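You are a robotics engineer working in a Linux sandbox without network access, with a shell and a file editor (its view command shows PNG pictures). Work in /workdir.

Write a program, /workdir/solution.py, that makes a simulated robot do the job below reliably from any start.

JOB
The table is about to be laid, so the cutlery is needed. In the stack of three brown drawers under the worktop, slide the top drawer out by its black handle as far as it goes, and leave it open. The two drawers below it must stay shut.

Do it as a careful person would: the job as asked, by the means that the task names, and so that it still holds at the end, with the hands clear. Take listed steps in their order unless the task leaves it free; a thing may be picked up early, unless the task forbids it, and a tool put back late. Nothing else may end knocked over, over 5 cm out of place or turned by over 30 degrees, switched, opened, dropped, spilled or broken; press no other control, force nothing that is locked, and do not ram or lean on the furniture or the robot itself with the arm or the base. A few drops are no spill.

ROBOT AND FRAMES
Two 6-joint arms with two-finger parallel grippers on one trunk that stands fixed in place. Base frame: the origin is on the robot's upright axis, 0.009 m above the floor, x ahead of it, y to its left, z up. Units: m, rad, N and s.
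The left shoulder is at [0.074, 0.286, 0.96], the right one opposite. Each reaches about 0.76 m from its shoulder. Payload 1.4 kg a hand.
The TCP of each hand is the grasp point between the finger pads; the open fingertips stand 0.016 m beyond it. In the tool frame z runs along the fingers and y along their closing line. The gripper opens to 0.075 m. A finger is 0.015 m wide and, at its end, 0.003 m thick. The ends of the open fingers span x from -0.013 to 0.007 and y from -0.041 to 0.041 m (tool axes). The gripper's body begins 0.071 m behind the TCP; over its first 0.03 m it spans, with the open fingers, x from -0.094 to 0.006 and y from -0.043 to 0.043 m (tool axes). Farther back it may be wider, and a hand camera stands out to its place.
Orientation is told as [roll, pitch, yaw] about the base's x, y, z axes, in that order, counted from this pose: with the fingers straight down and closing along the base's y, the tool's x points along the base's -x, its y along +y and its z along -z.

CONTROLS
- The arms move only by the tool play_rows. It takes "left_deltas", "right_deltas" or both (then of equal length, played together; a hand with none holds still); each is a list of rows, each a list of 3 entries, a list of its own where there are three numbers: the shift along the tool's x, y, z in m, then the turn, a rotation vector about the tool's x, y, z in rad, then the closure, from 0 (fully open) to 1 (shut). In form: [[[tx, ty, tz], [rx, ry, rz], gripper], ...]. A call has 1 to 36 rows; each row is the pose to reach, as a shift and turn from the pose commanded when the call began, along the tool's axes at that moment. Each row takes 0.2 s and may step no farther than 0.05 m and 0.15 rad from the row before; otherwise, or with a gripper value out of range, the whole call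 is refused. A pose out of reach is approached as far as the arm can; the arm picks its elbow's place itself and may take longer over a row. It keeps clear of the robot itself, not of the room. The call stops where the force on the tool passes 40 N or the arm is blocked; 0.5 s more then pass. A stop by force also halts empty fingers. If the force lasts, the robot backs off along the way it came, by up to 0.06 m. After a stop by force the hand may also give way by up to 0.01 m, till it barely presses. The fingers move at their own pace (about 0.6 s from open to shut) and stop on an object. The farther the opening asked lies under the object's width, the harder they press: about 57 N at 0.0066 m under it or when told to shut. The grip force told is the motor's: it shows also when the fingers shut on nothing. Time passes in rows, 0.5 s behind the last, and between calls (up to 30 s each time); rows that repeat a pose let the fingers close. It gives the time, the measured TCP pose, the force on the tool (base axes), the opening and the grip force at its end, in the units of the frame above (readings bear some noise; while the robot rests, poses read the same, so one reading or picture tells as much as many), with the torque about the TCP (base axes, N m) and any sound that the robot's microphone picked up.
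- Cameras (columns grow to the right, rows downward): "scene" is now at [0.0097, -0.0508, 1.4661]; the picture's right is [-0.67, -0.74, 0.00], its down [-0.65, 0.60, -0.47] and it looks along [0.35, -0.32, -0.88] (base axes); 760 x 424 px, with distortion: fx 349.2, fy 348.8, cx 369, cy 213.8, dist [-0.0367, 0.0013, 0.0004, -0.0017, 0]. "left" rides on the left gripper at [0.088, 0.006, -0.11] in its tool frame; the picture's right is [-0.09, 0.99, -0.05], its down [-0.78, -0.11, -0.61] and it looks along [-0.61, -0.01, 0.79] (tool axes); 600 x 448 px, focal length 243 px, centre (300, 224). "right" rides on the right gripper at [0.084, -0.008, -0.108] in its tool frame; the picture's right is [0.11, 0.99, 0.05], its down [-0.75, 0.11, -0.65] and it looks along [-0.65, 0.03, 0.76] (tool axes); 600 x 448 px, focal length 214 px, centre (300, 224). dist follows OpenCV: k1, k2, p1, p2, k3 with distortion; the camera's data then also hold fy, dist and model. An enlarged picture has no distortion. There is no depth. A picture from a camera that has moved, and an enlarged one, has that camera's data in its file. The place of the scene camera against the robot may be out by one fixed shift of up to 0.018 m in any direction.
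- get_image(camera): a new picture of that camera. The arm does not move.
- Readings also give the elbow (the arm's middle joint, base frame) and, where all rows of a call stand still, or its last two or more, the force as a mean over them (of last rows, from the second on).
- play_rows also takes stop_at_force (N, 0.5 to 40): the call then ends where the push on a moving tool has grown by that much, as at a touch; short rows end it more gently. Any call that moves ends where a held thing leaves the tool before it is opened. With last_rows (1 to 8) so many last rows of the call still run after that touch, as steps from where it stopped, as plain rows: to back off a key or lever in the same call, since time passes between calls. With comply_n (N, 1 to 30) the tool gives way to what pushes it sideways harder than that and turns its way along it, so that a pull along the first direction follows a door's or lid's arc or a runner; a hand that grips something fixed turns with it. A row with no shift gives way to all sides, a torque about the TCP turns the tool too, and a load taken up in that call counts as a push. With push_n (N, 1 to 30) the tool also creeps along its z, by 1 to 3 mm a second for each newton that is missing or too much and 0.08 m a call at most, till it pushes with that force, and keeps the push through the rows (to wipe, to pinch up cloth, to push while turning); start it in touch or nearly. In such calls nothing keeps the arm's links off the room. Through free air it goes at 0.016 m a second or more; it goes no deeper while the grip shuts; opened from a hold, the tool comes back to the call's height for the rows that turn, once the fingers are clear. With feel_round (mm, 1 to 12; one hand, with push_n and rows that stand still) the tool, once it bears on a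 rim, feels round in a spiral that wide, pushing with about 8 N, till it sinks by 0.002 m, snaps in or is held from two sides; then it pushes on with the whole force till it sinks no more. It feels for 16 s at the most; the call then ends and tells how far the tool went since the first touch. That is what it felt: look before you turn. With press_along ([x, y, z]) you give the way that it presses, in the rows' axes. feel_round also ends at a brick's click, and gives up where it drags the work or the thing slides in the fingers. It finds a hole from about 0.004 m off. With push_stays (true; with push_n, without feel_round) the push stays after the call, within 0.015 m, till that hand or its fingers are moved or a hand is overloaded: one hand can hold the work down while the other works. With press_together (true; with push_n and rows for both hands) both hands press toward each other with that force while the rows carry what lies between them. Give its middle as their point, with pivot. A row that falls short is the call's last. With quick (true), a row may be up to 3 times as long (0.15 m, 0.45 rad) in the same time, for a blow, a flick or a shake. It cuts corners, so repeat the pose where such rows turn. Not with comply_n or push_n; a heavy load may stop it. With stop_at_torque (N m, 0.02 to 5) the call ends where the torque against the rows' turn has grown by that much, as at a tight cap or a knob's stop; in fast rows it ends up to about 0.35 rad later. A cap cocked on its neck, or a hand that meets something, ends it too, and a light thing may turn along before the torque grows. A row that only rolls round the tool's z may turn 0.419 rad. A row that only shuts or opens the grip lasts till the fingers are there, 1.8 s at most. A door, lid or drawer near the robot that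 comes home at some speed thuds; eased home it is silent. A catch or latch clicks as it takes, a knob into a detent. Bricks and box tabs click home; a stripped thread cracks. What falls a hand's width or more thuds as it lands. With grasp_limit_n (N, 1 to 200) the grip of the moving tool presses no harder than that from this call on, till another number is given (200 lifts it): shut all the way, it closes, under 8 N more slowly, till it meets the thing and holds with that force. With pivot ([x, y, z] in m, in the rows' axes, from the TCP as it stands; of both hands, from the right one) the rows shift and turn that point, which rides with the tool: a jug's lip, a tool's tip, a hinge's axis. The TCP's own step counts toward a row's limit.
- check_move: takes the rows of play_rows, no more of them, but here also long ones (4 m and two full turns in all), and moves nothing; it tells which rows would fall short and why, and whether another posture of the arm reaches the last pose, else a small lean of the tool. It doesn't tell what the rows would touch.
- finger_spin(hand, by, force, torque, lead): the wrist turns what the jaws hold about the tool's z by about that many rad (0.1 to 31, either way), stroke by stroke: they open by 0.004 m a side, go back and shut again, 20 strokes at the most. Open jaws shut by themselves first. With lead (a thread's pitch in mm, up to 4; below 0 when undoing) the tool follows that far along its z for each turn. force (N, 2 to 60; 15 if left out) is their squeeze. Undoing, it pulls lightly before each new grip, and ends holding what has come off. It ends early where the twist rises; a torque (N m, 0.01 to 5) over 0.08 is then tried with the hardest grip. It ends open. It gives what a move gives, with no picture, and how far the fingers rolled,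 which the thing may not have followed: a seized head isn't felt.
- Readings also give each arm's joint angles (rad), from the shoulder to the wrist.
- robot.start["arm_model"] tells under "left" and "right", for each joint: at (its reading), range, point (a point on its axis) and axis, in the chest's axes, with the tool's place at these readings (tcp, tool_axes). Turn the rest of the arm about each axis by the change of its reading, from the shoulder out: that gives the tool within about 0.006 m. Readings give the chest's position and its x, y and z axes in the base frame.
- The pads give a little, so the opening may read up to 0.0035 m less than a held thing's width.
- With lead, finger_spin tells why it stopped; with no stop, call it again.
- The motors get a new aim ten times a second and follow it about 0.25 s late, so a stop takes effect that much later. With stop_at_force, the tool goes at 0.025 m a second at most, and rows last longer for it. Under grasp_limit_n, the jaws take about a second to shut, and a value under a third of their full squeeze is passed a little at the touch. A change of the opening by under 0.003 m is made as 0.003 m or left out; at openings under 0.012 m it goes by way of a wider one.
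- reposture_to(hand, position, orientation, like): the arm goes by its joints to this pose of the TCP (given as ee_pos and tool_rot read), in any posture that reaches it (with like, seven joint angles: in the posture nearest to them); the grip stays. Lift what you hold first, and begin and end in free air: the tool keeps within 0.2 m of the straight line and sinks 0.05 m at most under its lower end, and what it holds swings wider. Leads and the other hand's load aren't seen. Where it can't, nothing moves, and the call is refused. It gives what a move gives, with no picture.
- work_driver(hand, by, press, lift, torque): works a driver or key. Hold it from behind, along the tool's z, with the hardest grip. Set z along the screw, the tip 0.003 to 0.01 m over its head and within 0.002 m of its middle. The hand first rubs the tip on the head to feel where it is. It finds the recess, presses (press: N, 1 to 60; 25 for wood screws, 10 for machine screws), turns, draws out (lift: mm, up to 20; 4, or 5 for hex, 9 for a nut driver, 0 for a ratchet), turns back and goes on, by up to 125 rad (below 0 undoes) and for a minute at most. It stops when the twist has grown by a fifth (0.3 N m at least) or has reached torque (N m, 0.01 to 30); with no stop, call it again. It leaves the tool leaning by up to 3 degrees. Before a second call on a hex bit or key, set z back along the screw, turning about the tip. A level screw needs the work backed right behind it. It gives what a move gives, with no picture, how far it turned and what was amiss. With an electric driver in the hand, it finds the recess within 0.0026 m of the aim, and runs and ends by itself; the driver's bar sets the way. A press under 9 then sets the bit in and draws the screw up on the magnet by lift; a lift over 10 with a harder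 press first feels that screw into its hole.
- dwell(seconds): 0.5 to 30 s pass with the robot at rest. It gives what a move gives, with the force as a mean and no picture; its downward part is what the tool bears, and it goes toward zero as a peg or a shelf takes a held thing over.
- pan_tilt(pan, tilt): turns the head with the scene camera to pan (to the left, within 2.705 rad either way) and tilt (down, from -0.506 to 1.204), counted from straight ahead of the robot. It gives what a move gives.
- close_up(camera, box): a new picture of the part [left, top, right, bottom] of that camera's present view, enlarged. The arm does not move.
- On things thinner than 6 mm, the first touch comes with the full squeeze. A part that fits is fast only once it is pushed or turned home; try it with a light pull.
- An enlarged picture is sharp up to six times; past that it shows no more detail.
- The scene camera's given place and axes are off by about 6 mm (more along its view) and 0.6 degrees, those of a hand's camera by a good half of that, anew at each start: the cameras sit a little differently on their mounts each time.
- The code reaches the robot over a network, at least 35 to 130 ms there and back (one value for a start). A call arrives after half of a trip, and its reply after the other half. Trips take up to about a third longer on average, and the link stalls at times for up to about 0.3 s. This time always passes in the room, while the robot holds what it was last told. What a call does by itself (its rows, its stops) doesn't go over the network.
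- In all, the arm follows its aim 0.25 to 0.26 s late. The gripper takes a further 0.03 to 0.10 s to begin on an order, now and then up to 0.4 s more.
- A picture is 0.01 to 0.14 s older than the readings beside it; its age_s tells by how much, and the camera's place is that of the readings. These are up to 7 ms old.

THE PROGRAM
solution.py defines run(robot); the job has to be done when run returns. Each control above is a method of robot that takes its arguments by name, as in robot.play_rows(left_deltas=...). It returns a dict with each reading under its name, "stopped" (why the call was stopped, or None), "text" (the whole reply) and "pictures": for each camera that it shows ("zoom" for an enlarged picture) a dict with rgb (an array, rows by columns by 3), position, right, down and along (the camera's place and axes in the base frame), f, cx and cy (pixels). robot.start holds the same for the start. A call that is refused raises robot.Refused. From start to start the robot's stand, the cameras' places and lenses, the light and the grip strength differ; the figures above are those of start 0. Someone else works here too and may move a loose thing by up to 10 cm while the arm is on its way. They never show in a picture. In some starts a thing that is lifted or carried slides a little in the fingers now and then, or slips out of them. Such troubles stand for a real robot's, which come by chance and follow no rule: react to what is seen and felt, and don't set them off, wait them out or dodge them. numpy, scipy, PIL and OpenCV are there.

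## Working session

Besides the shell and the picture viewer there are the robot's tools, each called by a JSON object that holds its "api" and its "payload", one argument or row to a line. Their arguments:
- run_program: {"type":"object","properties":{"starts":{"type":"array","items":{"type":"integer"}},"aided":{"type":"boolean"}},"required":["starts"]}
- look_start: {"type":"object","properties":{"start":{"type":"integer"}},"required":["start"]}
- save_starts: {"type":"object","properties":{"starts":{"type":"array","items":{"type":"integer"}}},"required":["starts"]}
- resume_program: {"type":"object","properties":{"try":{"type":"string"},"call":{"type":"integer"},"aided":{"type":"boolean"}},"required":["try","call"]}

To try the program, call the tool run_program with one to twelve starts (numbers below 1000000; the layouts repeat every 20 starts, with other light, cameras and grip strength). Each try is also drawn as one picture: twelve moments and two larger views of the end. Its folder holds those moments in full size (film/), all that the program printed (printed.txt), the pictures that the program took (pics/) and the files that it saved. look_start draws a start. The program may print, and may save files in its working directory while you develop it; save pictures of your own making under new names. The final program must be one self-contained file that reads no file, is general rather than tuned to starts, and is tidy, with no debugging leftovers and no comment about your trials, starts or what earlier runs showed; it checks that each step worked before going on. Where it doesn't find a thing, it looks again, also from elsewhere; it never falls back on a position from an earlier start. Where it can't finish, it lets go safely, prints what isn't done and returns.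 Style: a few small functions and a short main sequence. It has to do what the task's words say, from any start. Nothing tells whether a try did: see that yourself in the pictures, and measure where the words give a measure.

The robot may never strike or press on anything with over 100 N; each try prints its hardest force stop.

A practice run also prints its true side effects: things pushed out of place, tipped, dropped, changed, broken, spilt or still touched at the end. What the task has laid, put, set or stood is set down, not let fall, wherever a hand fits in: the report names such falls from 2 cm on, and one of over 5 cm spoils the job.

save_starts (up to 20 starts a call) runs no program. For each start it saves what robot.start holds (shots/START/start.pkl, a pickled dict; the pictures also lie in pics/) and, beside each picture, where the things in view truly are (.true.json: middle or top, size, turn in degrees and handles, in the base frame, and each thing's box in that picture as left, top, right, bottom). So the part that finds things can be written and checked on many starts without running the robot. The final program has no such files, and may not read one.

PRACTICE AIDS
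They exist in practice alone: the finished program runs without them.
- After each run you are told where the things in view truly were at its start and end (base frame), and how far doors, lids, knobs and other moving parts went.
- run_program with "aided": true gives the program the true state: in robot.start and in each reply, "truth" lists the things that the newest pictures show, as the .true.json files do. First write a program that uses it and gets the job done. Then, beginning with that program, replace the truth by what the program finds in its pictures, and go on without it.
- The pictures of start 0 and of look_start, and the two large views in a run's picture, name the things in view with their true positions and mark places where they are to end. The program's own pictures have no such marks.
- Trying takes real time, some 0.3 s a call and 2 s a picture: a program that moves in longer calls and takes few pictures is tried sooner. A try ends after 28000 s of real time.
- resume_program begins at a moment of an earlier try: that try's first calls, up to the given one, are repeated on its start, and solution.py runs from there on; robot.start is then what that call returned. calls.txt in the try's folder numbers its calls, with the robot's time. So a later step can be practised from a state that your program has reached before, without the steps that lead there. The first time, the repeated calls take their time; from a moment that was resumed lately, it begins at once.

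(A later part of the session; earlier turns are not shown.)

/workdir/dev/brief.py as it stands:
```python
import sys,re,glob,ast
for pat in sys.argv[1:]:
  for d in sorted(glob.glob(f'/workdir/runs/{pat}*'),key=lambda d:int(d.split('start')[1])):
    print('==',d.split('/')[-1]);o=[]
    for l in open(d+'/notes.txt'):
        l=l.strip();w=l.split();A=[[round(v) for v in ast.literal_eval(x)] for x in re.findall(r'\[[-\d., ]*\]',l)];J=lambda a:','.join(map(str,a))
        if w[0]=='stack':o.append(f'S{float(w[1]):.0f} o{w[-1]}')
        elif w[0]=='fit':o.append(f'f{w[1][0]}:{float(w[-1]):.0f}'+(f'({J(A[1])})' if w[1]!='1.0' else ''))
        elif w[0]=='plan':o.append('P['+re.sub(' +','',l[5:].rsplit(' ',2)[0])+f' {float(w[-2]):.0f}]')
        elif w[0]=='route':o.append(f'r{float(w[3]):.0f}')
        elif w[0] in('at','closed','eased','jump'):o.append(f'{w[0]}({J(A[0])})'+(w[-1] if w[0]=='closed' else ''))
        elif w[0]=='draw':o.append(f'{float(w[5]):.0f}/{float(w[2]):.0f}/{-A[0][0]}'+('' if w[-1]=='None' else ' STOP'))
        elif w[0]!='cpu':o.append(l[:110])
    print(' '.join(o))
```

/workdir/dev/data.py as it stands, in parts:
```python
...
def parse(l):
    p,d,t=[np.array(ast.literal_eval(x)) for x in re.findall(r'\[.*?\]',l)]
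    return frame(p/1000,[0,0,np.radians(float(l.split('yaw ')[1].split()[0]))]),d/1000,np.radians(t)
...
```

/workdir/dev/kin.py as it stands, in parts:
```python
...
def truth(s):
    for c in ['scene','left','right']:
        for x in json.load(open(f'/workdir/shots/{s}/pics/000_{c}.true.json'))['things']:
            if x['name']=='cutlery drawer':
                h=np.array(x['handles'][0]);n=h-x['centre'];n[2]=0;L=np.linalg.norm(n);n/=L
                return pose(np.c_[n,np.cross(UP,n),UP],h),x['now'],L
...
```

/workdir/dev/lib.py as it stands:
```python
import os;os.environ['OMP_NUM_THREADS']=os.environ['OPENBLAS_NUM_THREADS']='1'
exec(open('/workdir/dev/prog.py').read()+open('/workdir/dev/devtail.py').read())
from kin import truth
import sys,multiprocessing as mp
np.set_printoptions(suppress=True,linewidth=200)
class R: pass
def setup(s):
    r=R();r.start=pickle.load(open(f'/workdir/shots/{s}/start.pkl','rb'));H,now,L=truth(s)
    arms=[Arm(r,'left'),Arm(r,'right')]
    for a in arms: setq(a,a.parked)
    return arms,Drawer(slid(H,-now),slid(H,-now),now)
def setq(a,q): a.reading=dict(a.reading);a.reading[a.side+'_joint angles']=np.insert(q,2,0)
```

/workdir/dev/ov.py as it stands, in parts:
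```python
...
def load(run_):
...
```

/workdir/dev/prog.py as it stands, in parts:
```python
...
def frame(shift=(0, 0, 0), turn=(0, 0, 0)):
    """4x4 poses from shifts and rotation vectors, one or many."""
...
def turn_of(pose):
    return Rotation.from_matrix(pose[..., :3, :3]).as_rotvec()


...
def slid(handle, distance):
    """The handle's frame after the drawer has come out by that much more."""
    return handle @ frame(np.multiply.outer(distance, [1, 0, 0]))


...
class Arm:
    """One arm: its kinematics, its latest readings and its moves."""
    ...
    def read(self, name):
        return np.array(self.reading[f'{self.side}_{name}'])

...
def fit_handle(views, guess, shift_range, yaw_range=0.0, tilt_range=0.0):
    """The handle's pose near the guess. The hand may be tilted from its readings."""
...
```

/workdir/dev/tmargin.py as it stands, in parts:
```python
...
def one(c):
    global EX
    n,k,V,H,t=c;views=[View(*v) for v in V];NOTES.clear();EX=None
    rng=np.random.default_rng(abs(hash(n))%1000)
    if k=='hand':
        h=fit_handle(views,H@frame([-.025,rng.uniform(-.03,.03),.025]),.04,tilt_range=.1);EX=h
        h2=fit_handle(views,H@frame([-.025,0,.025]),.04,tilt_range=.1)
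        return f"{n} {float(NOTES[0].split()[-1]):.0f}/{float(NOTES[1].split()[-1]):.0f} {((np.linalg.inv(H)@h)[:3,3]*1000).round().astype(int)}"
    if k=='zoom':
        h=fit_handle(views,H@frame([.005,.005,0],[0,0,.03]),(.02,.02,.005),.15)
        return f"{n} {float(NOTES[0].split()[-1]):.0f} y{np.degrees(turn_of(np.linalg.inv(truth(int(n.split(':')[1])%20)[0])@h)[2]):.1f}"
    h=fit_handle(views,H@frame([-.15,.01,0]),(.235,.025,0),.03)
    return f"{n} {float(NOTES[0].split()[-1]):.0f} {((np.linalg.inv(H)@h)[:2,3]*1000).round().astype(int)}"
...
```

```bash
cd /workdir/dev && python3 - <<'E'
s=open('tmargin.py').read()
s=s.replace("    h=fit_handle(views,H@frame([-.15,.01,0]),(.235,.025,0),.03)","    T,now,_=truth(int(n.split(':')[1])%20);op=(np.linalg.inv(slid(T,-now))@H)[0,3]\n    h=fit_handle(views,H@frame([.195-op,.005,0]),(.235,.025,0),.03)")
open('tmargin.py','w').write(s)
E
time python3 tmargin.py end zoom
```

```text
end 006:0 88 [-1 1] | 006:0 89 [-1 -1] | 006:12 91 [0 0] | 006:13 94 [0 0] | 006:13 77 [-1 1] | 007:1 91 [-1 -1] | 007:1 91 [0 0] | 007:10 94 [0 0] | 007:12 92 [1 1] | 007:12 73 [-1 1] | 007:6 75 [0 0] | 009:1 91 [0 0] | 009:14 93 [1 0] | 009:15 93 [0 0] | 009:17 80 [-1 0] | 009:17 76 [0 0] | 009:2 90 [ 2 -1] | 009:9 91 [ 0 -1] | 009:9 81 [0 0] | 010:20 89 [1 0] | 010:23 93 [ 1 -1] | 010:24 82 [-4 5] | 010:25 94 [-1 -5] | 010:27 90 [ 0 -3] | 010:28 93 [0 0] | 010:31 87 [0 0] | 010:32 74 [-1 1] | 010:37 79 [0 0] | 010:38 85 [0 0] | 010:39 72 [-1 0]
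zoom 006:0 97 y-0.3 | 006:12 93 y0.1 | 006:13 96 y-0.1 | 007:1 98 y0.3 | 007:10 97 y0.3 | 007:12 93 y0.1 | 007:6 97 y-0.2 | 009:1 97 y0.3 | 009:14 98 y0.7 | 009:15 98 y1.0 | 009:17 96 y-0.1 | 009:2 96 y-0.5 | 009:9 97 y-0.0 | 010:20 98 y0.5 | 010:23 98 y-0.5 | 010:24 95 y0.9 | 010:25 98 y0.3 | 010:27 96 y-0.1 | 010:28 97 y0.0 | 010:31 98 y0.1 | 010:32 90 y-0.6 | 010:35 98 y-0.2 | 010:37 96 y-0.2 | 010:38 97 y0.3 | 010:39 97 y-0.6
real	0m46.407s
user	1m22.150s
sys	0m5.144s
```

```bash
cd /workdir && cat dev/prog.py dev/devtail.py > solution.py && python3 -c "import ast;ast.parse(open('solution.py').read())"
```

```text
(no output)
```

{"api": "run_program", "payload": {
  "starts": [35,55,41,46,50,52,54,49]
}}

```text
start 35: the program ran to its end; ended at 75 s after 38 calls; force stops 0; side effects: drawer top is still touched; picture: runs/011_start35/film.png
truly, at the start (base frame, m): cutlery drawer middle [0.796, -0.208, 0.747], slid to 0.0 (shut 0.0, open 0.39); sink stopper middle [0.437, -0.376, 0.929], turned 95.0 degrees; cereal bowl middle [0.65, -0.142, 0.949], turned 176.0 degrees
truly, at the end (base frame, m): cutlery drawer middle [0.53, 0.05, 0.747], slid to 0.371 (shut 0.0, open 0.39); sink stopper middle [0.437, -0.376, 0.929], turned 95.0 degrees; drying rack link middle [0.392, -0.689, 0.919], turned to -0.0 degrees (shut 0.0, open 85.0); drying rack link middle [0.418, -0.662, 0.919], turned to -0.0 degrees (shut 0.0, open 85.0); drying rack link middle [0.366, -0.716, 0.919], turned to 0.0 degrees (shut 0.0, open 85.0); drying rack link middle [0.444, -0.635, 0.919], turned to -0.0 degrees (shut 0.0, open 85.0); drying rack link middle [0.34, -0.743, 0.919], turned to 0.0 degrees (shut 0.0, open 85.0); drying rack link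 middle [0.471, -0.608, 0.919], turned to -0.0 degrees (shut 0.0, open 85.0); drying rack link middle [0.314, -0.77, 0.919], turned to -0.0 degrees (shut 0.0, open 85.0); drying rack link middle [0.497, -0.581, 0.919], turned to -0.0 degrees (shut 0.0, open 85.0); roll-up drying rack middle [0.287, -0.797, 0.919], turned 136.0 degrees; drying rack link middle [0.523, -0.554, 0.919], turned to 0.0 degrees (shut 0.0, open 85.0); drying rack link middle [0.261, -0.824, 0.919], turned to -0.0 degrees (shut 0.0, open 85.0); sponge middle [0.551, -0.483, 0.931]; drying rack link middle [0.235, -0.851, 0.919], turned to 0.0 degrees (shut 0.0, open 85.0); drying rack link middle [0.209, -0.878, 0.919], turned to 0.0 degrees (shut 0.0, open 85.0)
truly, parts that move: cutlery drawer slides from 0 (shut) to 390 (open) mm: 0 at the start, 0 to 371.1 on the way, 371 at the end; drying rack link turns from 0 (shut) to 85 (open) degrees: -0 at the start, -0 to -0 on the way, -0 at the end; drying rack link turns from 0 (shut) to 85 (open) degrees: -0 at the start, -0 to -0 on the way, -0 at the end; drying rack link turns from 0 (shut) to 85 (open) degrees: 0 at the start, 0 to 0 on the way, 0 at the end; drying rack link turns from 0 (shut) to 85 (open) degrees: -0 at the start, -0 to -0 on the way, -0 at the end; drying rack link turns from 0 (shut) to 85 (open) degrees: 0 at the start, 0 to 0 on the way, 0 at the end; drying rack link turns from 0 (shut) to 85 (open) degrees: -0 at the start, -0 to -0 on the way, -0 at the end; drying rack link turns from 0 (shut) to 85 (open) degrees: -0 at the start, -0 to -0 on the way, -0 at the end
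The top drawer is out as far as it goes, 0.39 m.

start 55: the program ran to its end; ended at 73 s after 36 calls; force stops 0; side effects: drawer top is still touched; picture: runs/011_start55/film.png
truly, at the start (base frame, m): cutlery drawer middle [0.796, -0.208, 0.747], slid to 0.0 (shut 0.0, open 0.39); sink stopper middle [0.437, -0.376, 0.929], turned 95.0 degrees; cereal bowl middle [0.65, -0.142, 0.949], turned 176.0 degrees
truly, at the end (base frame, m): cutlery drawer middle [0.53, 0.05, 0.747], slid to 0.371 (shut 0.0, open 0.39); sink stopper middle [0.437, -0.376, 0.929], turned 95.0 degrees; drying rack link middle [0.392, -0.689, 0.919], turned to -0.0 degrees (shut 0.0, open 85.0); drying rack link middle [0.418, -0.662, 0.919], turned to -0.0 degrees (shut 0.0, open 85.0); drying rack link middle [0.366, -0.716, 0.919], turned to 0.0 degrees (shut 0.0, open 85.0); drying rack link middle [0.444, -0.635, 0.919], turned to -0.0 degrees (shut 0.0, open 85.0); drying rack link middle [0.34, -0.743, 0.919], turned to 0.0 degrees (shut 0.0, open 85.0); drying rack link middle [0.471, -0.608, 0.919], turned to -0.0 degrees (shut 0.0, open 85.0); drying rack link middle [0.314, -0.77, 0.919], turned to -0.0 degrees (shut 0.0, open 85.0); drying rack link middle [0.497, -0.581, 0.919], turned to -0.0 degrees (shut 0.0, open 85.0); roll-up drying rack middle [0.287, -0.797, 0.919], turned 136.0 degrees; drying rack link middle [0.523, -0.554, 0.919], turned to 0.0 degrees (shut 0.0, open 85.0); drying rack link middle [0.261, -0.824, 0.919], turned to -0.0 degrees (shut 0.0, open 85.0); sponge middle [0.551, -0.483, 0.931]; drying rack link middle [0.235, -0.851, 0.919], turned to 0.0 degrees (shut 0.0, open 85.0); drying rack link middle [0.209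, -0.878, 0.919], turned to 0.0 degrees (shut 0.0, open 85.0)
truly, parts that move: cutlery drawer slides from 0 (shut) to 390 (open) mm: 0 at the start, 0 to 371.1 on the way, 371 at the end; drying rack link turns from 0 (shut) to 85 (open) degrees: -0 at the start, -0 to -0 on the way, -0 at the end; drying rack link turns from 0 (shut) to 85 (open) degrees: -0 at the start, -0 to -0 on the way, -0 at the end; drying rack link turns from 0 (shut) to 85 (open) degrees: 0 at the start, 0 to 0 on the way, 0 at the end; drying rack link turns from 0 (shut) to 85 (open) degrees: -0 at the start, -0 to -0 on the way, -0 at the end; drying rack link turns from 0 (shut) to 85 (open) degrees: 0 at the start, 0 to 0 on the way, 0 at the end; drying rack link turns from 0 (shut) to 85 (open) degrees: -0 at the start, -0 to -0 on the way, -0 at the end; drying rack link turns from 0 (shut) to 85 (open) degrees: -0 at the start, -0 to -0 on the way, -0 at the end
The top drawer is out as far as it goes, 0.38 m.

start 41: the program ran to its end; ended at 116 s after 57 calls; force stops 0; side effects: none; picture: runs/011_start41/film.png
truly, at the start (base frame, m): cutlery drawer middle [0.828, -0.219, 0.735], slid to 0.0 (shut 0.0, open 0.39); dish soap bar middle [0.605, -0.356, 0.923], turned 111.0 degrees; soap dish middle [0.605, -0.356, 0.91], turned 109.0 degrees
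truly, at the end (base frame, m): cutlery drawer middle [0.524, 0.025, 0.735], slid to 0.39 (shut 0.0, open 0.39); sink stopper middle [0.519, -0.45, 0.917], turned 114.0 degrees; drying rack link middle [0.495, -0.706, 0.907], turned to -0.0 degrees (shut 0.0, open 85.0); drying rack link middle [0.518, -0.676, 0.907], turned to -0.0 degrees (shut 0.0, open 85.0); drying rack link middle [0.471, -0.735, 0.907], turned to -0.0 degrees (shut 0.0, open 85.0); drying rack link middle [0.542, -0.647, 0.907], turned to -0.0 degrees (shut 0.0, open 85.0); drying rack link middle [0.448, -0.764, 0.907], turned to 0.0 degrees (shut 0.0, open 85.0); drying rack link middle [0.565, -0.618, 0.907], turned to -0.0 degrees (shut 0.0, open 85.0); drying rack link middle [0.424, -0.794, 0.907], turned to 0.0 degrees (shut 0.0, open 85.0); drying rack link middle [0.589, -0.588, 0.907], turned to 0.0 degrees (shut 0.0, open 85.0); drying rack link middle [0.4, -0.823, 0.907], turned to -0.0 degrees (shut 0.0, open 85.0); sponge middle [0.612, -0.522, 0.92]; dish soap bar middle [0.605, -0.356, 0.923], turned 111.0 degrees; soap dish middle [0.605, -0.356, 0.91], turned 109.0 degrees; roll-up drying rack middle [0.377, -0.852, 0.907], turned 141.0 degrees
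truly, parts that move: cutlery drawer slides from 0 (shut) to 390 (open) mm: 0 at the start, 0 to 390 on the way, 390 at the end; drying rack link turns from 0 (shut) to 85 (open) degrees: -0 at the start, -0 to -0 on the way, -0 at the end; drying rack link turns from 0 (shut) to 85 (open) degrees: -0 at the start, -0 to -0 on the way, -0 at the end; drying rack link turns from 0 (shut) to 85 (open) degrees: 0 at the start, 0 to 0 on the way, 0 at the end; drying rack link turns from 0 (shut) to 85 (open) degrees: -0 at the start, -0 to -0 on the way, -0 at the end; drying rack link turns from 0 (shut) to 85 (open) degrees: -0 at the start, -0 to -0 on the way, -0 at the end; drying rack link turns from 0 (shut) to 85 (open) degrees: -0 at the start, -0 to -0 on the way, -0 at the end; drying rack link turns from 0 (shut) to 85 (open) degrees: 0 at the start, 0 to 0 on the way, 0 at the end
The top drawer is out as far as it goes, 0.40 m.

start 46: the program ran to its end; ended at 77 s after 36 calls; force stops 0; side effects: none; picture: runs/011_start46/film.png
truly, at the start (base frame, m): cutlery drawer middle [0.658, 0.444, 0.732], slid to 0.0 (shut 0.0, open 0.39); slice of bread middle [0.389, 0.413, 0.919]; carafe middle [0.362, 0.634, 1.025], turned -109.0 degrees; dinner plate middle [0.426, 0.368, 0.913], turned -141.0 degrees; slice of bread middle [0.461, 0.324, 0.919]; wine glass middle [0.512, 0.612, 1.01], turned -104.0 degrees; water jug middle [0.421, 0.824, 1.005], turned 10.0 degrees
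truly, at the end (base frame, m): cutlery drawer middle [0.655, 0.054, 0.732], slid to 0.39 (shut 0.0, open 0.39); slice of bread middle [0.389, 0.413, 0.919]; carafe middle [0.362, 0.634, 1.025], turned -109.0 degrees; dinner plate middle [0.426, 0.368, 0.913], turned -141.0 degrees; slice of bread middle [0.461, 0.324, 0.919]; wine glass middle [0.512, 0.612, 1.01], turned -104.0 degrees; water jug middle [0.421, 0.824, 1.005], turned 10.0 degrees
truly, parts that move: cutlery drawer slides from 0 (shut) to 390 (open) mm: 0 at the start, 0 to 390 on the way, 390 at the end; middle drawer slides from 0 (shut) to 390 (open) mm: 0 at the start, 0 to 0 on the way, 0 at the end
The top drawer is out as far as it goes, 0.39 m.

start 50: the program ran to its end; ended at 122 s after 59 calls; force stops 0; side effects: none; picture: runs/011_start50/film.png
truly, at the start (base frame, m): cutlery drawer middle [0.522, -0.663, 0.744], slid to 0.0 (shut 0.0, open 0.39); sink stopper middle [0.183, -0.516, 0.926], turned 112.0 degrees; sponge middle [0.198, -0.674, 0.928]; dish soap bar middle [0.314, -0.597, 0.932], turned 127.0 degrees; soap dish middle [0.314, -0.597, 0.919], turned 125.0 degrees; drying rack link middle [0.085, -0.714, 0.916], turned to 0.0 degrees (shut 0.0, open 85.0); drying rack link middle [0.047, -0.715, 0.916], turned to -0.0 degrees (shut 0.0, open 85.0); drying rack link middle [0.01, -0.716, 0.916], turned to -0.0 degrees (shut 0.0, open 85.0); drying rack link middle [-0.028, -0.716, 0.916], turned to -0.0 degrees (shut 0.0, open 85.0); drying rack link middle [-0.066, -0.717, 0.916], turned to -0.0 degrees (shut 0.0, open 85.0); tumbler middle [0.253, -0.827, 0.958], turned 102.0 degrees; drying rack link middle [-0.103, -0.718, 0.916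], turned to -0.0 degrees (shut 0.0, open 85.0); cereal bowl middle [0.506, -0.545, 0.946], turned 138.0 degrees; drying rack link middle [-0.141, -0.718, 0.916], turned to 0.0 degrees (shut 0.0, open 85.0); drying rack link middle [-0.178, -0.719, 0.916], turned to 0.0 degrees (shut 0.0, open 85.0); teaspoon middle [0.38, -0.901, 0.919], turned -149.0 degrees
truly, at the end (base frame, m): cutlery drawer middle [0.516, -0.273, 0.744], slid to 0.39 (shut 0.0, open 0.39); sink stopper middle [0.183, -0.516, 0.926], turned 112.0 degrees; dish soap bar middle [0.314, -0.597, 0.932], turned 127.0 degrees; soap dish middle [0.314, -0.597, 0.919], turned 125.0 degrees; sponge middle [0.198, -0.674, 0.928]; drying rack link middle [0.085, -0.714, 0.916], turned to 0.0 degrees (shut 0.0, open 85.0); drying rack link middle [0.047, -0.715, 0.916], turned to -0.0 degrees (shut 0.0, open 85.0); cereal bowl middle [0.506, -0.545, 0.946], turned 138.0 degrees; whisk middle [0.263, -0.288, 0.741], turned -83.0 degrees; tongs middle [0.355, -0.311, 0.729], turned -91.0 degrees; tumbler middle [0.253, -0.827, 0.958], turned 102.0 degrees; teaspoon middle [0.45, -0.257, 0.726], turned -86.0 degrees; teaspoon middle [0.485, -0.26, 0.726], turned -86.0 degrees
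truly, parts that move: cutlery drawer slides from 0 (shut) to 390 (open) mm: 0 at the start, 0 to 390 on the way, 390 at the end; drying rack link turns from 0 (shut) to 85 (open) degrees: 0 at the start, 0 to 0 on the way, 0 at the end; drying rack link turns from 0 (shut) to 85 (open) degrees: -0 at the start, -0 to -0 on the way, -0 at the end; drying rack link turns from 0 (shut) to 85 (open) degrees: -0 at the start, -0 to -0 on the way, -0 at the end; drying rack link turns from 0 (shut) to 85 (open) degrees: -0 at the start, -0 to -0 on the way, -0 at the end; drying rack link turns from 0 (shut) to 85 (open) degrees: -0 at the start, -0 to -0 on the way, -0 at the end; drying rack link turns from 0 (shut) to 85 (open) degrees: -0 at the start, -0 to -0 on the way, -0 at the end; drying rack link turns from 0 (shut) to 85 (open) degrees: 0 at the start, 0 to 0 on the way, 0 at the end
The top drawer is out as far as it goes, 0.40 m.

start 52: the program ran to its end; ended at 76 s after 36 calls; force stops 1, the hardest at 40 N; side effects: none; picture: runs/011_start52/film.png
truly, at the start (base frame, m): cutlery drawer middle [0.699, 0.421, 0.742], slid to 0.0 (shut 0.0, open 0.39); carafe middle [0.412, 0.59, 1.036], turned -138.0 degrees; slice of bread middle [0.405, 0.315, 0.929]; dinner plate middle [0.463, 0.321, 0.923], turned -85.0 degrees; slice of bread middle [0.518, 0.326, 0.929]; wine glass middle [0.555, 0.667, 1.021], turned -109.0 degrees; water jug middle [0.45, 0.793, 1.016], turned 11.0 degrees
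truly, at the end (base frame, m): cutlery drawer middle [0.708, 0.035, 0.742], slid to 0.3856 (shut 0.0, open 0.39); carafe middle [0.412, 0.59, 1.036], turned -138.0 degrees; slice of bread middle [0.405, 0.315, 0.929]; dinner plate middle [0.463, 0.321, 0.923], turned -85.0 degrees; slice of bread middle [0.518, 0.326, 0.929]; water jug middle [0.45, 0.793, 1.016], turned 11.0 degrees; wine glass middle [0.555, 0.667, 1.021], turned -109.0 degrees
truly, parts that move: cutlery drawer slides from 0 (shut) to 390 (open) mm: 0 at the start, 0 to 385.7 on the way, 385.6 at the end; middle drawer slides from 0 (shut) to 390 (open) mm: 0 at the start, 0 to 0 on the way, 0 at the end
The top drawer is out as far as it goes, 0.39 m.

start 54: the program ran to its end; ended at 80 s after 39 calls; force stops 0; side effects: none; picture: runs/011_start54/film.png
truly, at the start (base frame, m): cutlery drawer middle [0.808, -0.291, 0.744], slid to 0.0 (shut 0.0, open 0.39); sink stopper middle [0.427, -0.415, 0.926], turned 144.0 degrees; drying rack link middle [0.446, -0.657, 0.916], turned to -0.0 degrees (shut 0.0, open 85.0); drying rack link middle [0.417, -0.681, 0.916], turned to -0.0 degrees (shut 0.0, open 85.0); drying rack link middle [0.474, -0.633, 0.916], turned to -0.0 degrees (shut 0.0, open 85.0); drying rack link middle [0.388, -0.706, 0.916], turned to -0.0 degrees (shut 0.0, open 85.0); sponge middle [0.538, -0.546, 0.929]; drying rack link middle [0.503, -0.608, 0.916], turned to 0.0 degrees (shut 0.0, open 85.0); drying rack link middle [0.36, -0.73, 0.916], turned to -0.0 degrees (shut 0.0, open 85.0); drying rack link middle [0.331, -0.754, 0.916], turned to 0.0 degrees (shut 0.0, open 85.0); drying rack link middle [0.303, -0.779, 0.916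], turned to 0.0 degrees (shut 0.0, open 85.0); drying rack link middle [0.274, -0.803, 0.916], turned to -0.0 degrees (shut 0.0, open 85.0); roll-up drying rack middle [0.245, -0.828, 0.917], turned 130.0 degrees; dish soap bar middle [0.645, -0.383, 0.932], turned 161.0 degrees; soap dish middle [0.645, -0.383, 0.919], turned 159.0 degrees; drying rack link middle [0.217, -0.852, 0.916], turned to -0.0 degrees (shut 0.0, open 85.0)
truly, at the end (base frame, m): cutlery drawer middle [0.556, 0.006, 0.744], slid to 0.39 (shut 0.0, open 0.39); sink stopper middle [0.427, -0.415, 0.926], turned 144.0 degrees; drying rack link middle [0.388, -0.706, 0.916], turned to -0.0 degrees (shut 0.0, open 85.0); drying rack link middle [0.417, -0.681, 0.916], turned to -0.0 degrees (shut 0.0, open 85.0); drying rack link middle [0.36, -0.73, 0.916], turned to -0.0 degrees (shut 0.0, open 85.0); drying rack link middle [0.446, -0.657, 0.916], turned to -0.0 degrees (shut 0.0, open 85.0); drying rack link middle [0.331, -0.754, 0.916], turned to 0.0 degrees (shut 0.0, open 85.0); drying rack link middle [0.474, -0.633, 0.916], turned to -0.0 degrees (shut 0.0, open 85.0); drying rack link middle [0.303, -0.779, 0.916], turned to 0.0 degrees (shut 0.0, open 85.0); drying rack link middle [0.503, -0.608, 0.916], turned to 0.0 degrees (shut 0.0, open 85.0); sponge middle [0.538, -0.546, 0.929]; drying rack link middle [0.274, -0.803, 0.916], turned to -0.0 degrees (shut 0.0, open 85.0); roll-up drying rack middle [0.245, -0.828, 0.917], turned 130.0 degrees; drying rack link middle [0.217, -0.852, 0.916], turned to -0.0 degrees (shut 0.0, open 85.0); drying rack link middle [0.188, -0.876, 0.916], turned to 0.0 degrees (shut 0.0, open 85.0)
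truly, parts that move: cutlery drawer slides from 0 (shut) to 390 (open) mm: 0 at the start, 0 to 390 on the way, 390 at the end; drying rack link turns from 0 (shut) to 85 (open) degrees: -0 at the start, -0 to -0 on the way, -0 at the end; drying rack link turns from 0 (shut) to 85 (open) degrees: -0 at the start, -0 to -0 on the way, -0 at the end; drying rack link turns from 0 (shut) to 85 (open) degrees: -0 at the start, -0 to -0 on the way, -0 at the end; drying rack link turns from 0 (shut) to 85 (open) degrees: -0 at the start, -0 to -0 on the way, -0 at the end; drying rack link turns from 0 (shut) to 85 (open) degrees: 0 at the start, 0 to 0 on the way, 0 at the end; drying rack link turns from 0 (shut) to 85 (open) degrees: -0 at the start, -0 to -0 on the way, -0 at the end; drying rack link turns from 0 (shut) to 85 (open) degrees: 0 at the start, 0 to 0 on the way, 0 at the end
The top drawer is out as far as it goes, 0.40 m.

start 49: the program ran to its end; ended at 125 s after 56 calls; force stops 0; side effects: none; picture: runs/011_start49/film.png
truly, at the start (base frame, m): cutlery drawer middle [0.683, 0.459, 0.751], slid to 0.0555 (shut 0.0, open 0.39); slice of bread middle [0.414, 0.462, 0.938]; dinner plate middle [0.469, 0.444, 0.932], turned -108.0 degrees; carafe middle [0.383, 0.714, 1.045], turned -69.0 degrees; slice of bread middle [0.523, 0.426, 0.938]; fork middle [0.473, 0.435, 0.738], turned 92.0 degrees; wine glass middle [0.521, 0.75, 1.03], turned -49.0 degrees; fork middle [0.507, 0.43, 0.738], turned 92.0 degrees; spoon middle [0.569, 0.444, 0.736], turned 92.0 degrees
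truly, at the end (base frame, m): cutlery drawer middle [0.695, 0.125, 0.751], slid to 0.39 (shut 0.0, open 0.39); slice of bread middle [0.414, 0.462, 0.938]; dinner plate middle [0.469, 0.444, 0.932], turned -108.0 degrees; carafe middle [0.383, 0.714, 1.045], turned -69.0 degrees; slice of bread middle [0.523, 0.426, 0.938]; wine glass middle [0.521, 0.75, 1.03], turned -49.0 degrees
truly, parts that move: cutlery drawer slides from 0 (shut) to 390 (open) mm: 55.5 at the start, 55.5 to 390 on the way, 390 at the end
The top drawer is out as far as it goes, 0.39 m.
```

```bash
cd /workdir/dev && python3 brief.py 011; grep draw ../runs/011_start52/notes.txt; grep -E 'draw|eased|jump' ../runs/011_start35/notes.txt | tail -8
```

```text
== 011_start35
S226 o7.0 f1:96 P[lefty-0.025yaw-12dip30cam1 413] r72 r75 f2:96(-3,10,1) P[lefty-0.025yaw-12dip30cam1 413] f3:96(-1,-1,0) at(0,-1,-1) closed(0,2,0)9.4 8/5/0 10/9/15 11/14/18 17/18/17 34/20/10 103/12/10 167/8/10 228/7/9 288/6/7 348/6/6 356/11/5 365/12/7 374/12/6 380/12/11 380/14/22 381/18/28 eased(1,-2,2) jump(1,1,-1) r16 f1:93
== 011_start41
S201 o3.5 f1:97 P[lefty-0.025yaw-0dip40cam1 416] r65 r67 f2:94(-11,-1,-11) P[lefty-0.025yaw-12dip30cam1 377] f3:94(-1,-4,1) at(1,-1,-1) closed(1,0,0)11.5 4/5/15 4/10/24 7/14/7 16/18/18 84/13/11 148/10/7 211/8/6 273/7/9 336/6/7 355/5/7 363/10/6 372/11/6 eased(1,0,3) jump(0,0,-1) r12 f1:85 P[lefty-0.065yaw-24dip20cam1 44] r61 r16 f2:84(-17,-2,-1) P[lefty-0.065yaw-24dip20cam1 44] f3:82(3,2,-7) at(1,1,-1) closed(1,5,0)11.9 377/5/5 384/10/7 392/11/6 398/11/12 399/13/20 400/17/25 eased(0,-2,1) jump(1,1,-1) r12 f1:88
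== 011_start46
S250 o0.0 f1:94 P[righty-0.065yaw-40dip20cam-1 420] r57 r62 f2:91(-12,11,0) P[righty-0.065yaw-40dip10cam-1 420] f3:89(3,0,3) at(0,0,0) closed(1,-2,0)11.2 5/5/2 8/9/12 17/13/13 34/16/11 106/12/8 176/9/6 240/7/6 302/6/5 356/5/5 371/10/5 392/11/4 399/11/11 401/14/16 403/19/22 eased(-1,1,1) jump(2,0,0) r6 f1:73
== 011_start49
S200 o56.0 f1:96 P[lefty-0.065yaw-50dip10cam-1 139] r32 r56 f2:93(8,19,4) P[lefty-0.065yaw-50dip10cam-1 104] f3:91(1,1,-2) at(0,2,1) closed(0,1,1)10.6 61/5/8 76/9/7 142/6/11 159/5/13 eased(7,10,-3) jump(1,0,0) r14 f1:91 P[righty-0.065yaw-45dip20cam-1 267] r93 r60 f2:94(2,8,14) P[righty-0.065yaw-45dip20cam-1 267] f3:92(2,0,2) at(-3,0,1) closed(-2,1,1)12.0 159/5/-3 164/9/8 174/13/10 190/16/9 267/13/6 336/9/6 360/7/4 376/11/5 399/13/6 401/14/15 403/18/20 406/23/26 eased(-1,-1,0) jump(4,1,-2) r6 f1:73
== 011_start50
S228 o3.5 f1:98 P[righty0.000yaw48dip40cam1 397] r43 r50 f2:96(6,-14,-3) P[righty0.025yaw48dip40cam1 397] f3:94(2,1,2) at(1,2,1) closed(2,-1,2)9.7 7/5/6 10/9/11 13/13/16 43/17/6 115/8/7 177/5/8 235/4/8 294/5/9 352/5/14 366/11/3 387/12/13 399/12/17 eased(-8,4,2) jump(0,0,0) r14 f1:94 P[lefty0.000yaw10dip10cam1 30] r101 r74 f2:89(2,12,16) P[lefty0.000yaw10dip10cam1 30] f3:87(-2,0,4) at(-1,-1,0) closed(-2,1,0)9.4 400/5/4 402/9/7 404/13/13 406/17/18 408/22/24 eased(-3,2,1) jump(3,-3,0) r13 f1:94
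== 011_start52
S248 o7.0 f1:96 P[righty-0.065yaw-30dip10cam1 413] r85 r67 f2:92(4,-5,9) P[righty-0.065yaw-35dip10cam1 413] f3:94(0,-2,-1) at(6,-1,-1) closed(9,-3,0)10.9 12/5/10 20/9/14 32/13/11 49/16/11 128/12/8 209/9/5 286/5/5 352/2/5 370/6/6 390/8/5 398/9/-1 STOP eased(1,4,-1) jump(1,-2,-3) r14 f1:70
== 011_start54
S218 o3.5 f1:98 P[lefty0.025yaw-0dip20cam1 416] r73 r75 f2:93(4,14,17) P[lefty0.000yaw-0dip20cam1 416] f3:94(2,0,-1) at(2,0,0) closed(1,2,1)8.9 4/5/4 6/9/20 11/13/8 19/15/13 85/11/8 147/8/6 210/6/7 271/5/6 332/5/7 355/4/5 361/10/5 370/11/6 380/11/6 388/11/6 397/11/6 399/11/13 402/15/22 eased(-2,-1,0) jump(1,2,-1) r12 f1:93
== 011_start55
S205 o0.0 f1:92 P[lefty-0.025yaw-12dip30cam1 420] r65 r68 f2:97(-1,22,1) P[lefty-0.025yaw-0dip40cam1 420] f3:97(2,0,-2) at(0,0,0) closed(0,1,1)9.7 1/5/3 2/10/9 3/14/17 6/19/9 21/22/10 92/17/8 160/13/7 226/10/6 289/8/7 351/6/5 358/11/7 367/13/6 372/13/15 373/16/27 eased(0,0,1) jump(1,0,-1) r23 f1:87
draw 0.0 5.0 > 5.3 12.3 [-9.6, 11.9, 0.6] soft 5.5 turn [0.4, 1.0, 0.3] 10.9 None
draw 0.0 9.0 > 7.4 19.7 [-14.0, 10.5, 0.4] soft 5.5 turn [0.9, 1.5, 0.5] 10.7 None
draw 0.0 12.7 > 11.9 31.6 [-10.6, 3.7, 0.5] soft 5.5 turn [0.6, 1.8, 0.5] 10.7 None
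draw 0.0 15.5 > 17.2 48.8 [-10.9, 2.0, -0.8] soft 5.5 turn [0.9, 1.8, 0.5] 10.7 None
draw 60.0 12.4 > 79.2 128.0 [-7.6, 4.2, 0.9] soft 5.5 turn [0.5, 1.9, 0.2] 10.7 None
draw 60.0 8.9 > 80.6 208.6 [-5.2, 9.3, 0.1] soft 5.5 turn [-0.2, 4.0, 0.1] 10.9 None
draw 60.0 5.2 > 77.1 285.7 [-4.6, 15.3, -5.1] soft 5.4 turn [-1.1, 5.9, -0.0] 11.1 None
draw 60.0 2.0 > 66.7 352.4 [-5.1, 25.7, -6.4] soft 5.4 turn [-1.6, 6.4, -0.3] 11.2 None
draw 0.0 5.8 > 17.2 369.6 [-6.0, 28.6, -8.6] soft 5.4 turn [-1.8, 6.6, -0.2] 11.2 None
draw 0.0 7.6 > 20.9 390.5 [-5.1, 32.4, -12.6] soft 5.4 turn [-1.9, 6.6, -0.2] 11.2 None
draw 0.0 8.7 > 7.9 398.4 [1.4, 2.5, -0.7] soft 5.4 turn [-1.5, 6.6, -0.4] 11.2 stopped in row 3 (right hand): the force on the tool passed its limit at 40 N (the readings are from after the stop); the commanded pose is now the measured one
draw 0.0 11.3 > 8.1 356.1 [-5.1, -3.0, 3.4] soft 1.9 turn [0.7, -0.5, -0.4] 9.4 None
draw 0.0 11.9 > 9.2 365.3 [-6.9, -2.0, 0.7] soft 1.8 turn [0.9, -0.7, -0.4] 9.4 None
draw 0.0 11.9 > 9.0 374.2 [-6.5, -1.8, 0.2] soft 1.8 turn [0.8, -0.6, -0.5] 9.4 None
draw 0.0 11.8 > 5.7 379.9 [-10.8, -1.0, -0.6] soft 1.7 turn [0.8, -0.8, -0.5] 9.4 None
draw 0.0 13.5 > 0.6 380.5 [-22.4, -1.4, -0.3] soft 1.7 turn [0.8, -0.8, -0.5] 9.4 None
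draw 0.0 18.2 > 0.9 381.4 [-27.8, -0.5, -0.9] soft 1.7 turn [0.7, -0.8, -0.7] 9.4 None
eased [0.8, -2.3, 1.8] None
jump [0.9, 0.7, -1.2]
```

View /workdir/runs/011_start52/film.png

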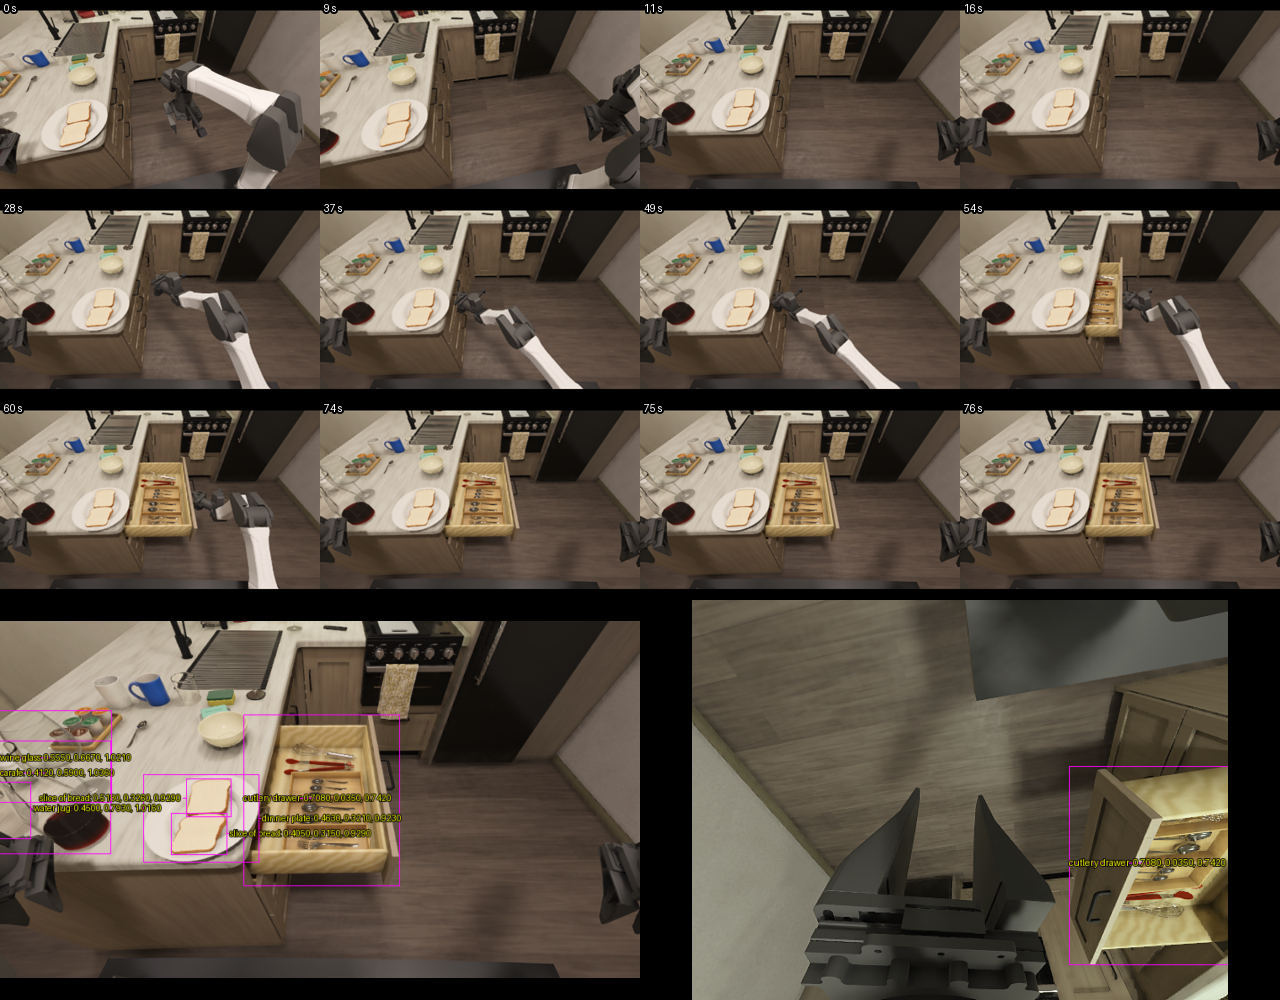

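```bash
cd /workdir/dev && cat show.py; python3 show.py 011_start52 12 31; cat ../runs/011_start52/notes.txt | head -12
```

```text
from lib import *
import re
run_,a,b=sys.argv[1],int(sys.argv[2]),int(sys.argv[3]);s=int(run_.split('start')[1])
log=pickle.load(open(f'/workdir/runs/{run_}/log.pkl','rb'))
H,now,L=truth(s%20);S=slid(H,-now)
for i,(n,k,r) in enumerate(log):
    if a<=i<=b:
        if n!='play_rows': print(i,n);continue
        side='left' if 'left_deltas' in k else 'right'
        print(i,side[0],len(k[side+'_deltas']),{x:round(v,1) for x,v in k.items() if 'deltas' not in x},'t%.1f'%r['time'],(place(np.linalg.inv(S),np.array([r[side+'_ee_pos']]))[0]*1000).round(),np.array(r[side+'_joint angles'])[JOINTS].round(2),(np.array(r[side+'_ft_force'])@S[:3,:3]).round(),r[side+'_grip_width'],(r['stopped'] or '')[:int(sys.argv[4]) if len(sys.argv)>4 else 30],*[v for x,v in r.items() if 'reach' in x or 'sound' in x])
12 get_image
13 r 1 {} t41.5 [ 18. -87.  10.] [ 0.7   1.33  1.07 -0.64  1.29 -1.59] [ 4. -4.  4.] 0.0399 
14 r 4 {} t42.9 [ -2. -68.   8.] [ 0.7   1.49  0.74 -0.51  1.27 -1.59] [11. -8.  3.] 0.0399 
15 r 1 {} t43.6 [ -1. -66.   6.] [ 0.7   1.5   0.72 -0.48  1.28 -1.59] [ 22. -17.   6.] 0.0398 
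16 r 1 {} t44.4 [ -2. -65.   6.] [ 0.7   1.5   0.71 -0.47  1.28 -1.59] [ 20. -13.   5.] 0.0398 
17 r 4 {} t46.0 [ -0. -62.   8.] [ 0.7   1.5   0.69 -0.45  1.34 -1.58] [ 9. -5.  3.] 0.0109 
18 close_up
19 r 4 {} t47.4 [  5. -58.   9.] [ 0.7   1.51  0.7  -0.46  1.35 -1.57] [-10.  12.   1.] 0.0109 
20 r 3 {} t48.6 [ 13. -57.   8.] [ 0.69  1.48  0.75 -0.5   1.36 -1.57] [-14.  11.   0.] 0.0107 
21 r 3 {} t49.7 [ 25. -56.   8.] [ 0.67  1.44  0.84 -0.54  1.35 -1.57] [-11.   4.   0.] 0.0107 
22 r 3 {} t50.9 [ 42. -55.   7.] [ 0.65  1.39  0.96 -0.61  1.32 -1.57] [-11.   2.  -1.] 0.0107 
23 r 6 {} t52.7 [121. -58.   7.] [ 0.53  1.22  1.34 -0.81  1.2  -1.6 ] [-8.  4.  1.] 0.0107 
24 r 6 {} t54.5 [201. -59.   7.] [ 0.4   1.1   1.59 -0.92  1.12 -1.64] [-5.  9.  0.] 0.0109 
25 r 6 {} t56.2 [279. -61.   7.] [ 0.26  1.03  1.74 -0.97  1.01 -1.68] [-4. 15. -5.] 0.0111 
26 r 6 {} t58.0 [345. -62.   7.] [ 0.12  1.    1.82 -0.98  0.88 -1.73] [-5. 26. -6.] 0.0112 
27 r 3 {} t59.1 [362. -63.   6.] [ 0.08  0.99  1.83 -0.97  0.85 -1.75] [-6. 29. -9.] 0.0112 
28 r 3 {} t60.3 [383. -64.   5.] [ 0.04  0.99  1.83 -0.96  0.81 -1.77] [ -5.  32. -13.] 0.0112 
29 r 3 {} t61.4 [391. -62.   6.] [ 0.02  0.99  1.82 -0.95  0.79 -1.77] [ 1.  2. -1.] 0.0112 stopped in row 3 (right hand):
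30 r 1 {} t62.2 [391. -62.   6.] [ 0.02  0.99  1.82 -0.95  0.79 -1.77] [ 1.  4. -1.] 0.0112 
31 r 4 {} t63.7 [392. -64.   3.] [ 0.02  0.99  1.83 -0.96  0.79 -1.77] [-0.  1. -1.] 0.0401 
stack 248.2 [706.0, 195.0, 830.0] 7.0
fit 1.0 [706.4, 194.3, 828.6] yaw -89.2 d [0.7, 0.4, -1.4] tilt [0.0, 0.0, 0.0] match 95.9
plan right y-0.065 yaw -30 dip 10 cam 1 413.0 14.4
route [108.1, 85.1] 85.1 len 3.0 3.0
route [87.2, 66.9] 66.9 len 0.3 0.3
fit 2.0 [701.2, 190.3, 837.5] yaw -89.2 d [3.8, -5.2, 8.8] tilt [-0.8, 1.5, -3.9] match 92.1
plan right y-0.065 yaw -35 dip 10 cam 1 413.0 15.3
fit 3.0 [699.3, 190.1, 836.1] yaw -89.2 d [0.2, -1.9, -1.4] tilt [-1.5, 0.9, -4.2] match 93.5
at [5.6, -0.7, -0.7]
closed [8.7, -3.3, -0.5] 10.9
draw 0.0 5.0 > 5.3 12.3 [-9.6, 11.9, 0.6] soft 5.5 turn [0.4, 1.0, 0.3] 10.9 None
draw 0.0 9.0 > 7.4 19.7 [-14.0, 10.5, 0.4] soft 5.5 turn [0.9, 1.5, 0.5] 10.7 None
```

```bash
cd /workdir/dev && cat > cmd.py <<'E'
from lib import *
run_=sys.argv[1];s=int(run_.split('start')[1])
log=pickle.load(open(f'/workdir/runs/{run_}/log.pkl','rb'))
H,now,L=truth(s%20);S=slid(H,-now)
r=R();r.start=log[0][2];arms={k:Arm(r,k) for k in('left','right')};C={k:a.pose for k,a in arms.items()}
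for i,(n,k,rep) in enumerate(log):
    if n!='play_rows':continue
    side='left' if 'left_deltas' in k else 'right';a=arms[side];a.reading=rep;row=k[side+'_deltas'][-1]
    C[side]=a.pose if rep['stopped'] else C[side]@frame(row[0],row[1])
    print(i,side[0],len(k[side+'_deltas']),((C[side]-a.pose)[:3,3]@S[:3,:3]*1000).round(),(np.degrees(turn_of(C[side]@np.linalg.inv(a.pose)))@S[:3,:3]).round(1),(a.read('ft_force')@S[:3,:3]).round(),(a.read('moment')@S[:3,:3]).round(1),a.read('grip_width'))
E
mv cmd.py tcmd.py; python3 tcmd.py 011_start52; python3 tcmd.py 011_start50 | head -24
```

```text
1 l 20 [ 1. -3. -0.] [-0.  -0.1  0.3] [-1.  2.  2.] [ 0.  0. -0.] 0.0399
2 r 20 [-1. -3. -0.] [0.2 0.3 0. ] [1. 4. 2.] [0. 0. 0.] 0.0399
6 r 36 [-3. -2. -2.] [ 0.7 -0.2  0.5] [  6. -10.   2.] [-0.  0.  0.] 0.0399
7 r 3 [-4. -1. -2.] [0.6 0.2 0.6] [ 4. -5.  3.] [-0.1 -0.1 -0. ] 0.0399
9 r 7 [-2.  1. -3.] [ 0.3  0.2 -0.1] [ 2. -3.  3.] [-0.1 -0.1 -0. ] 0.0399
11 r 6 [-2. -3. -8.] [-0.8 -0.3  0.1] [ 2. -1.  1.] [ 0. -0.  0.] 0.0399
13 r 1 [-2. -3. -8.] [-0.5 -0.2  0. ] [ 4. -4.  4.] [ 0.  -0.1  0. ] 0.0399
14 r 4 [ -5.  -4. -10.] [-1.3 -1.3 -1.3] [11. -8.  3.] [0.2 0.5 1.2] 0.0399
15 r 1 [ -8.  -7. -11.] [-1.5 -1.8 -2. ] [ 22. -17.   6.] [0.2 0.8 1.7] 0.0398
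16 r 1 [-12. -12. -12.] [-1.5 -2.1 -2.6] [ 20. -13.   5.] [0.3 0.9 2. ] 0.0398
17 r 4 [-14. -14. -14.] [-1.3 -1.8  0.3] [ 9. -5.  3.] [-0.   0.4  0.8] 0.0109
19 r 4 [ 15.   4. -18.] [-2.2 -2.8 -4.3] [-10.  12.   1.] [-0.1  0.3  0.4] 0.0109
20 r 3 [ 36.  17. -22.] [-2.9 -3.7 -6.3] [-14.  11.   0.] [ 0.2  0.3 -0. ] 0.0107
21 r 3 [ 53.  26. -26.] [-3.2 -3.9 -8.5] [-11.   4.   0.] [ 0.1  0.3 -0. ] 0.0107
22 r 3 [ 65.  31. -29.] [ -3.8  -4.4 -10.3] [-11.   2.  -1.] [-0.   0.4 -0.2] 0.0107
23 r 6 [ 44.  17. -21.] [-3.4 -3.3 -8.3] [-8.  4.  1.] [0.  0.4 0.3] 0.0107
24 r 6 [ 21.   2. -12.] [-2.7 -1.9 -3.9] [-5.  9.  0.] [-0.   0.3  0.3] 0.0109
25 r 6 [ 3. -8. -6.] [-1.9 -0.4  0.3] [-4. 15. -5.] [0.2 0.3 0.3] 0.0111
26 r 6 [ -5. -17.  -0.] [-1.6  0.4  2.8] [-5. 26. -6.] [0.3 0.5 0.8] 0.0112
27 r 3 [  5. -13.  -0.] [-1.5  0.3  0.6] [-6. 29. -9.] [0.4 0.6 1.8] 0.0112
28 r 3 [ 11. -13.   1.] [-1.4  0.2 -0.6] [ -5.  32. -13.] [0.4 0.9 2.1] 0.0112
29 r 3 [0. 0. 0.] [0. 0. 0.] [ 1.  2. -1.] [0.7 0.5 0.4] 0.0112
30 r 1 [ 0. -0. -0.] [-0.   0.  -0.1] [ 1.  4. -1.] [0.2 0.3 0.3] 0.0112
31 r 4 [-0.  2.  3.] [0.4 0.1 0.2] [-0.  1. -1.] [-0.  0.  0.] 0.0401
32 r 4 [ 1.  3. 10.] [ 1.5 -0.2  0.3] [-1.  4. -3.] [-0.1  0.  -0.1] 0.0401
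33 r 33 [-0.  1. -3.] [-0.1  0.1 -0. ] [ 2. -0.  0.] [ 0.  -0.1  0.1] 0.0401
1 l 20 [-1.  3.  0.] [-0.1  0.3  0.1] [ 1. -3.  2.] [-0.  -0.   0.1] 0.0402
2 r 20 [3. 0. 1.] [ 0.1 -0.1  0. ] [-4. -1.  1.] [-0.   0.1  0. ] 0.0402
6 r 19 [-3.  1. -4.] [ 0.8  0.5 -0.4] [ 2. -1.  2.] [ 0.  -0.1  0. ] 0.0402
8 r 11 [-3.  2. -2.] [ 0.7  0.5 -0.5] [ 3. -2.  1.] [ 0.1 -0.  -0. ] 0.0402
10 r 4 [-2.  1. -5.] [ 0.4 -0.3  0.3] [ 1. -1.  4.] [ 0.1 -0.  -0.1] 0.0402
12 r 1 [-1. -4.  0.] [-0.3 -0.1  0.2] [2. 3. 3.] [ 0.1 -0.  -0.1] 0.0402
13 r 4 [-1. -2. -2.] [-0.  0.  0.] [ 1. -1.  0.] [ 0.  -0.  -0.1] 0.0402
14 r 1 [-1.  2. -5.] [ 0.6  0.2 -0.2] [ 1. -1.  3.] [ 0.1  0.  -0. ] 0.0402
15 r 1 [-1.  2. -2.] [ 0.5  0.2 -0.1] [ 0. -4. -2.] [-0.1  0.1 -0. ] 0.0402
16 r 4 [ 1.  1. -4.] [-0.3 -1.2 -0.6] [1. 0. 2.] [ 0.1 -0.   0.3] 0.0097
18 r 2 [12. -2. -7.] [ 0.  -1.3  1.2] [-6.  3.  3.] [ 0.1 -0.3  0.4] 0.0097
19 r 2 [27. -6. -9.] [-0.5 -2.7  2.8] [-11.  -0.   1.] [ 0.2 -0.2  0.5] 0.0097
20 r 2 [ 41.  -9. -10.] [-1.  -4.2  4.6] [-16.   0.   1.] [ 0.3 -0.1  0.4] 0.0097
21 r 2 [ 29. -13. -11.] [-1.2 -5.8  5.4] [-6.  1.  4.] [0.3 0.  0. ] 0.0097
22 r 6 [17. -8. -5.] [-1.6 -3.4  1.9] [-7.  6.  4.] [ 0.1 -0.   0.3] 0.0097
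23 r 6 [16. -4. -5.] [-1.5 -2.7  1.1] [-8.  3.  2.] [0.3 0.  0.2] 0.0097
24 r 6 [18. -3. -5.] [-1.6 -2.8  0.6] [-8.  1.  2.] [0.5 0.1 0. ] 0.0097
25 r 6 [21. -1. -5.] [-1.9 -3.3  0.7] [-9.  0.  2.] [0.4 0.1 0. ] 0.0097
26 r 6 [23.  0. -5.] [-2.1 -3.8  0.8] [-14.   4.   2.] [ 0.2  0.1 -0. ] 0.0097
27 r 2 [29.  3. -2.] [-2.7 -5.1  1.1] [-3. -6. -1.] [0.6 0.2 0.1] 0.0097
28 r 2 [28.  5. -2.] [-2.5 -4.5  0.8] [-13.  -0.  -0.] [0.6 0.3 0.2] 0.0097
29 r 2 [36.  7. -2.] [-3.5 -5.7  1.7] [-17.   1.   0.] [ 0.3 -0.2  0.5] 0.0097
30 r 4 [ 2.  2. -6.] [ 0.3 -0.6 -0.1] [-8.  4.  2.] [ 0.1 -0.1  0.1] 0.0097
31 r 4 [ 2.  2. -6.] [ 0.3 -0.6 -0.1] [-2.  1.  1.] [-0.   0.1  0. ] 0.0398
```

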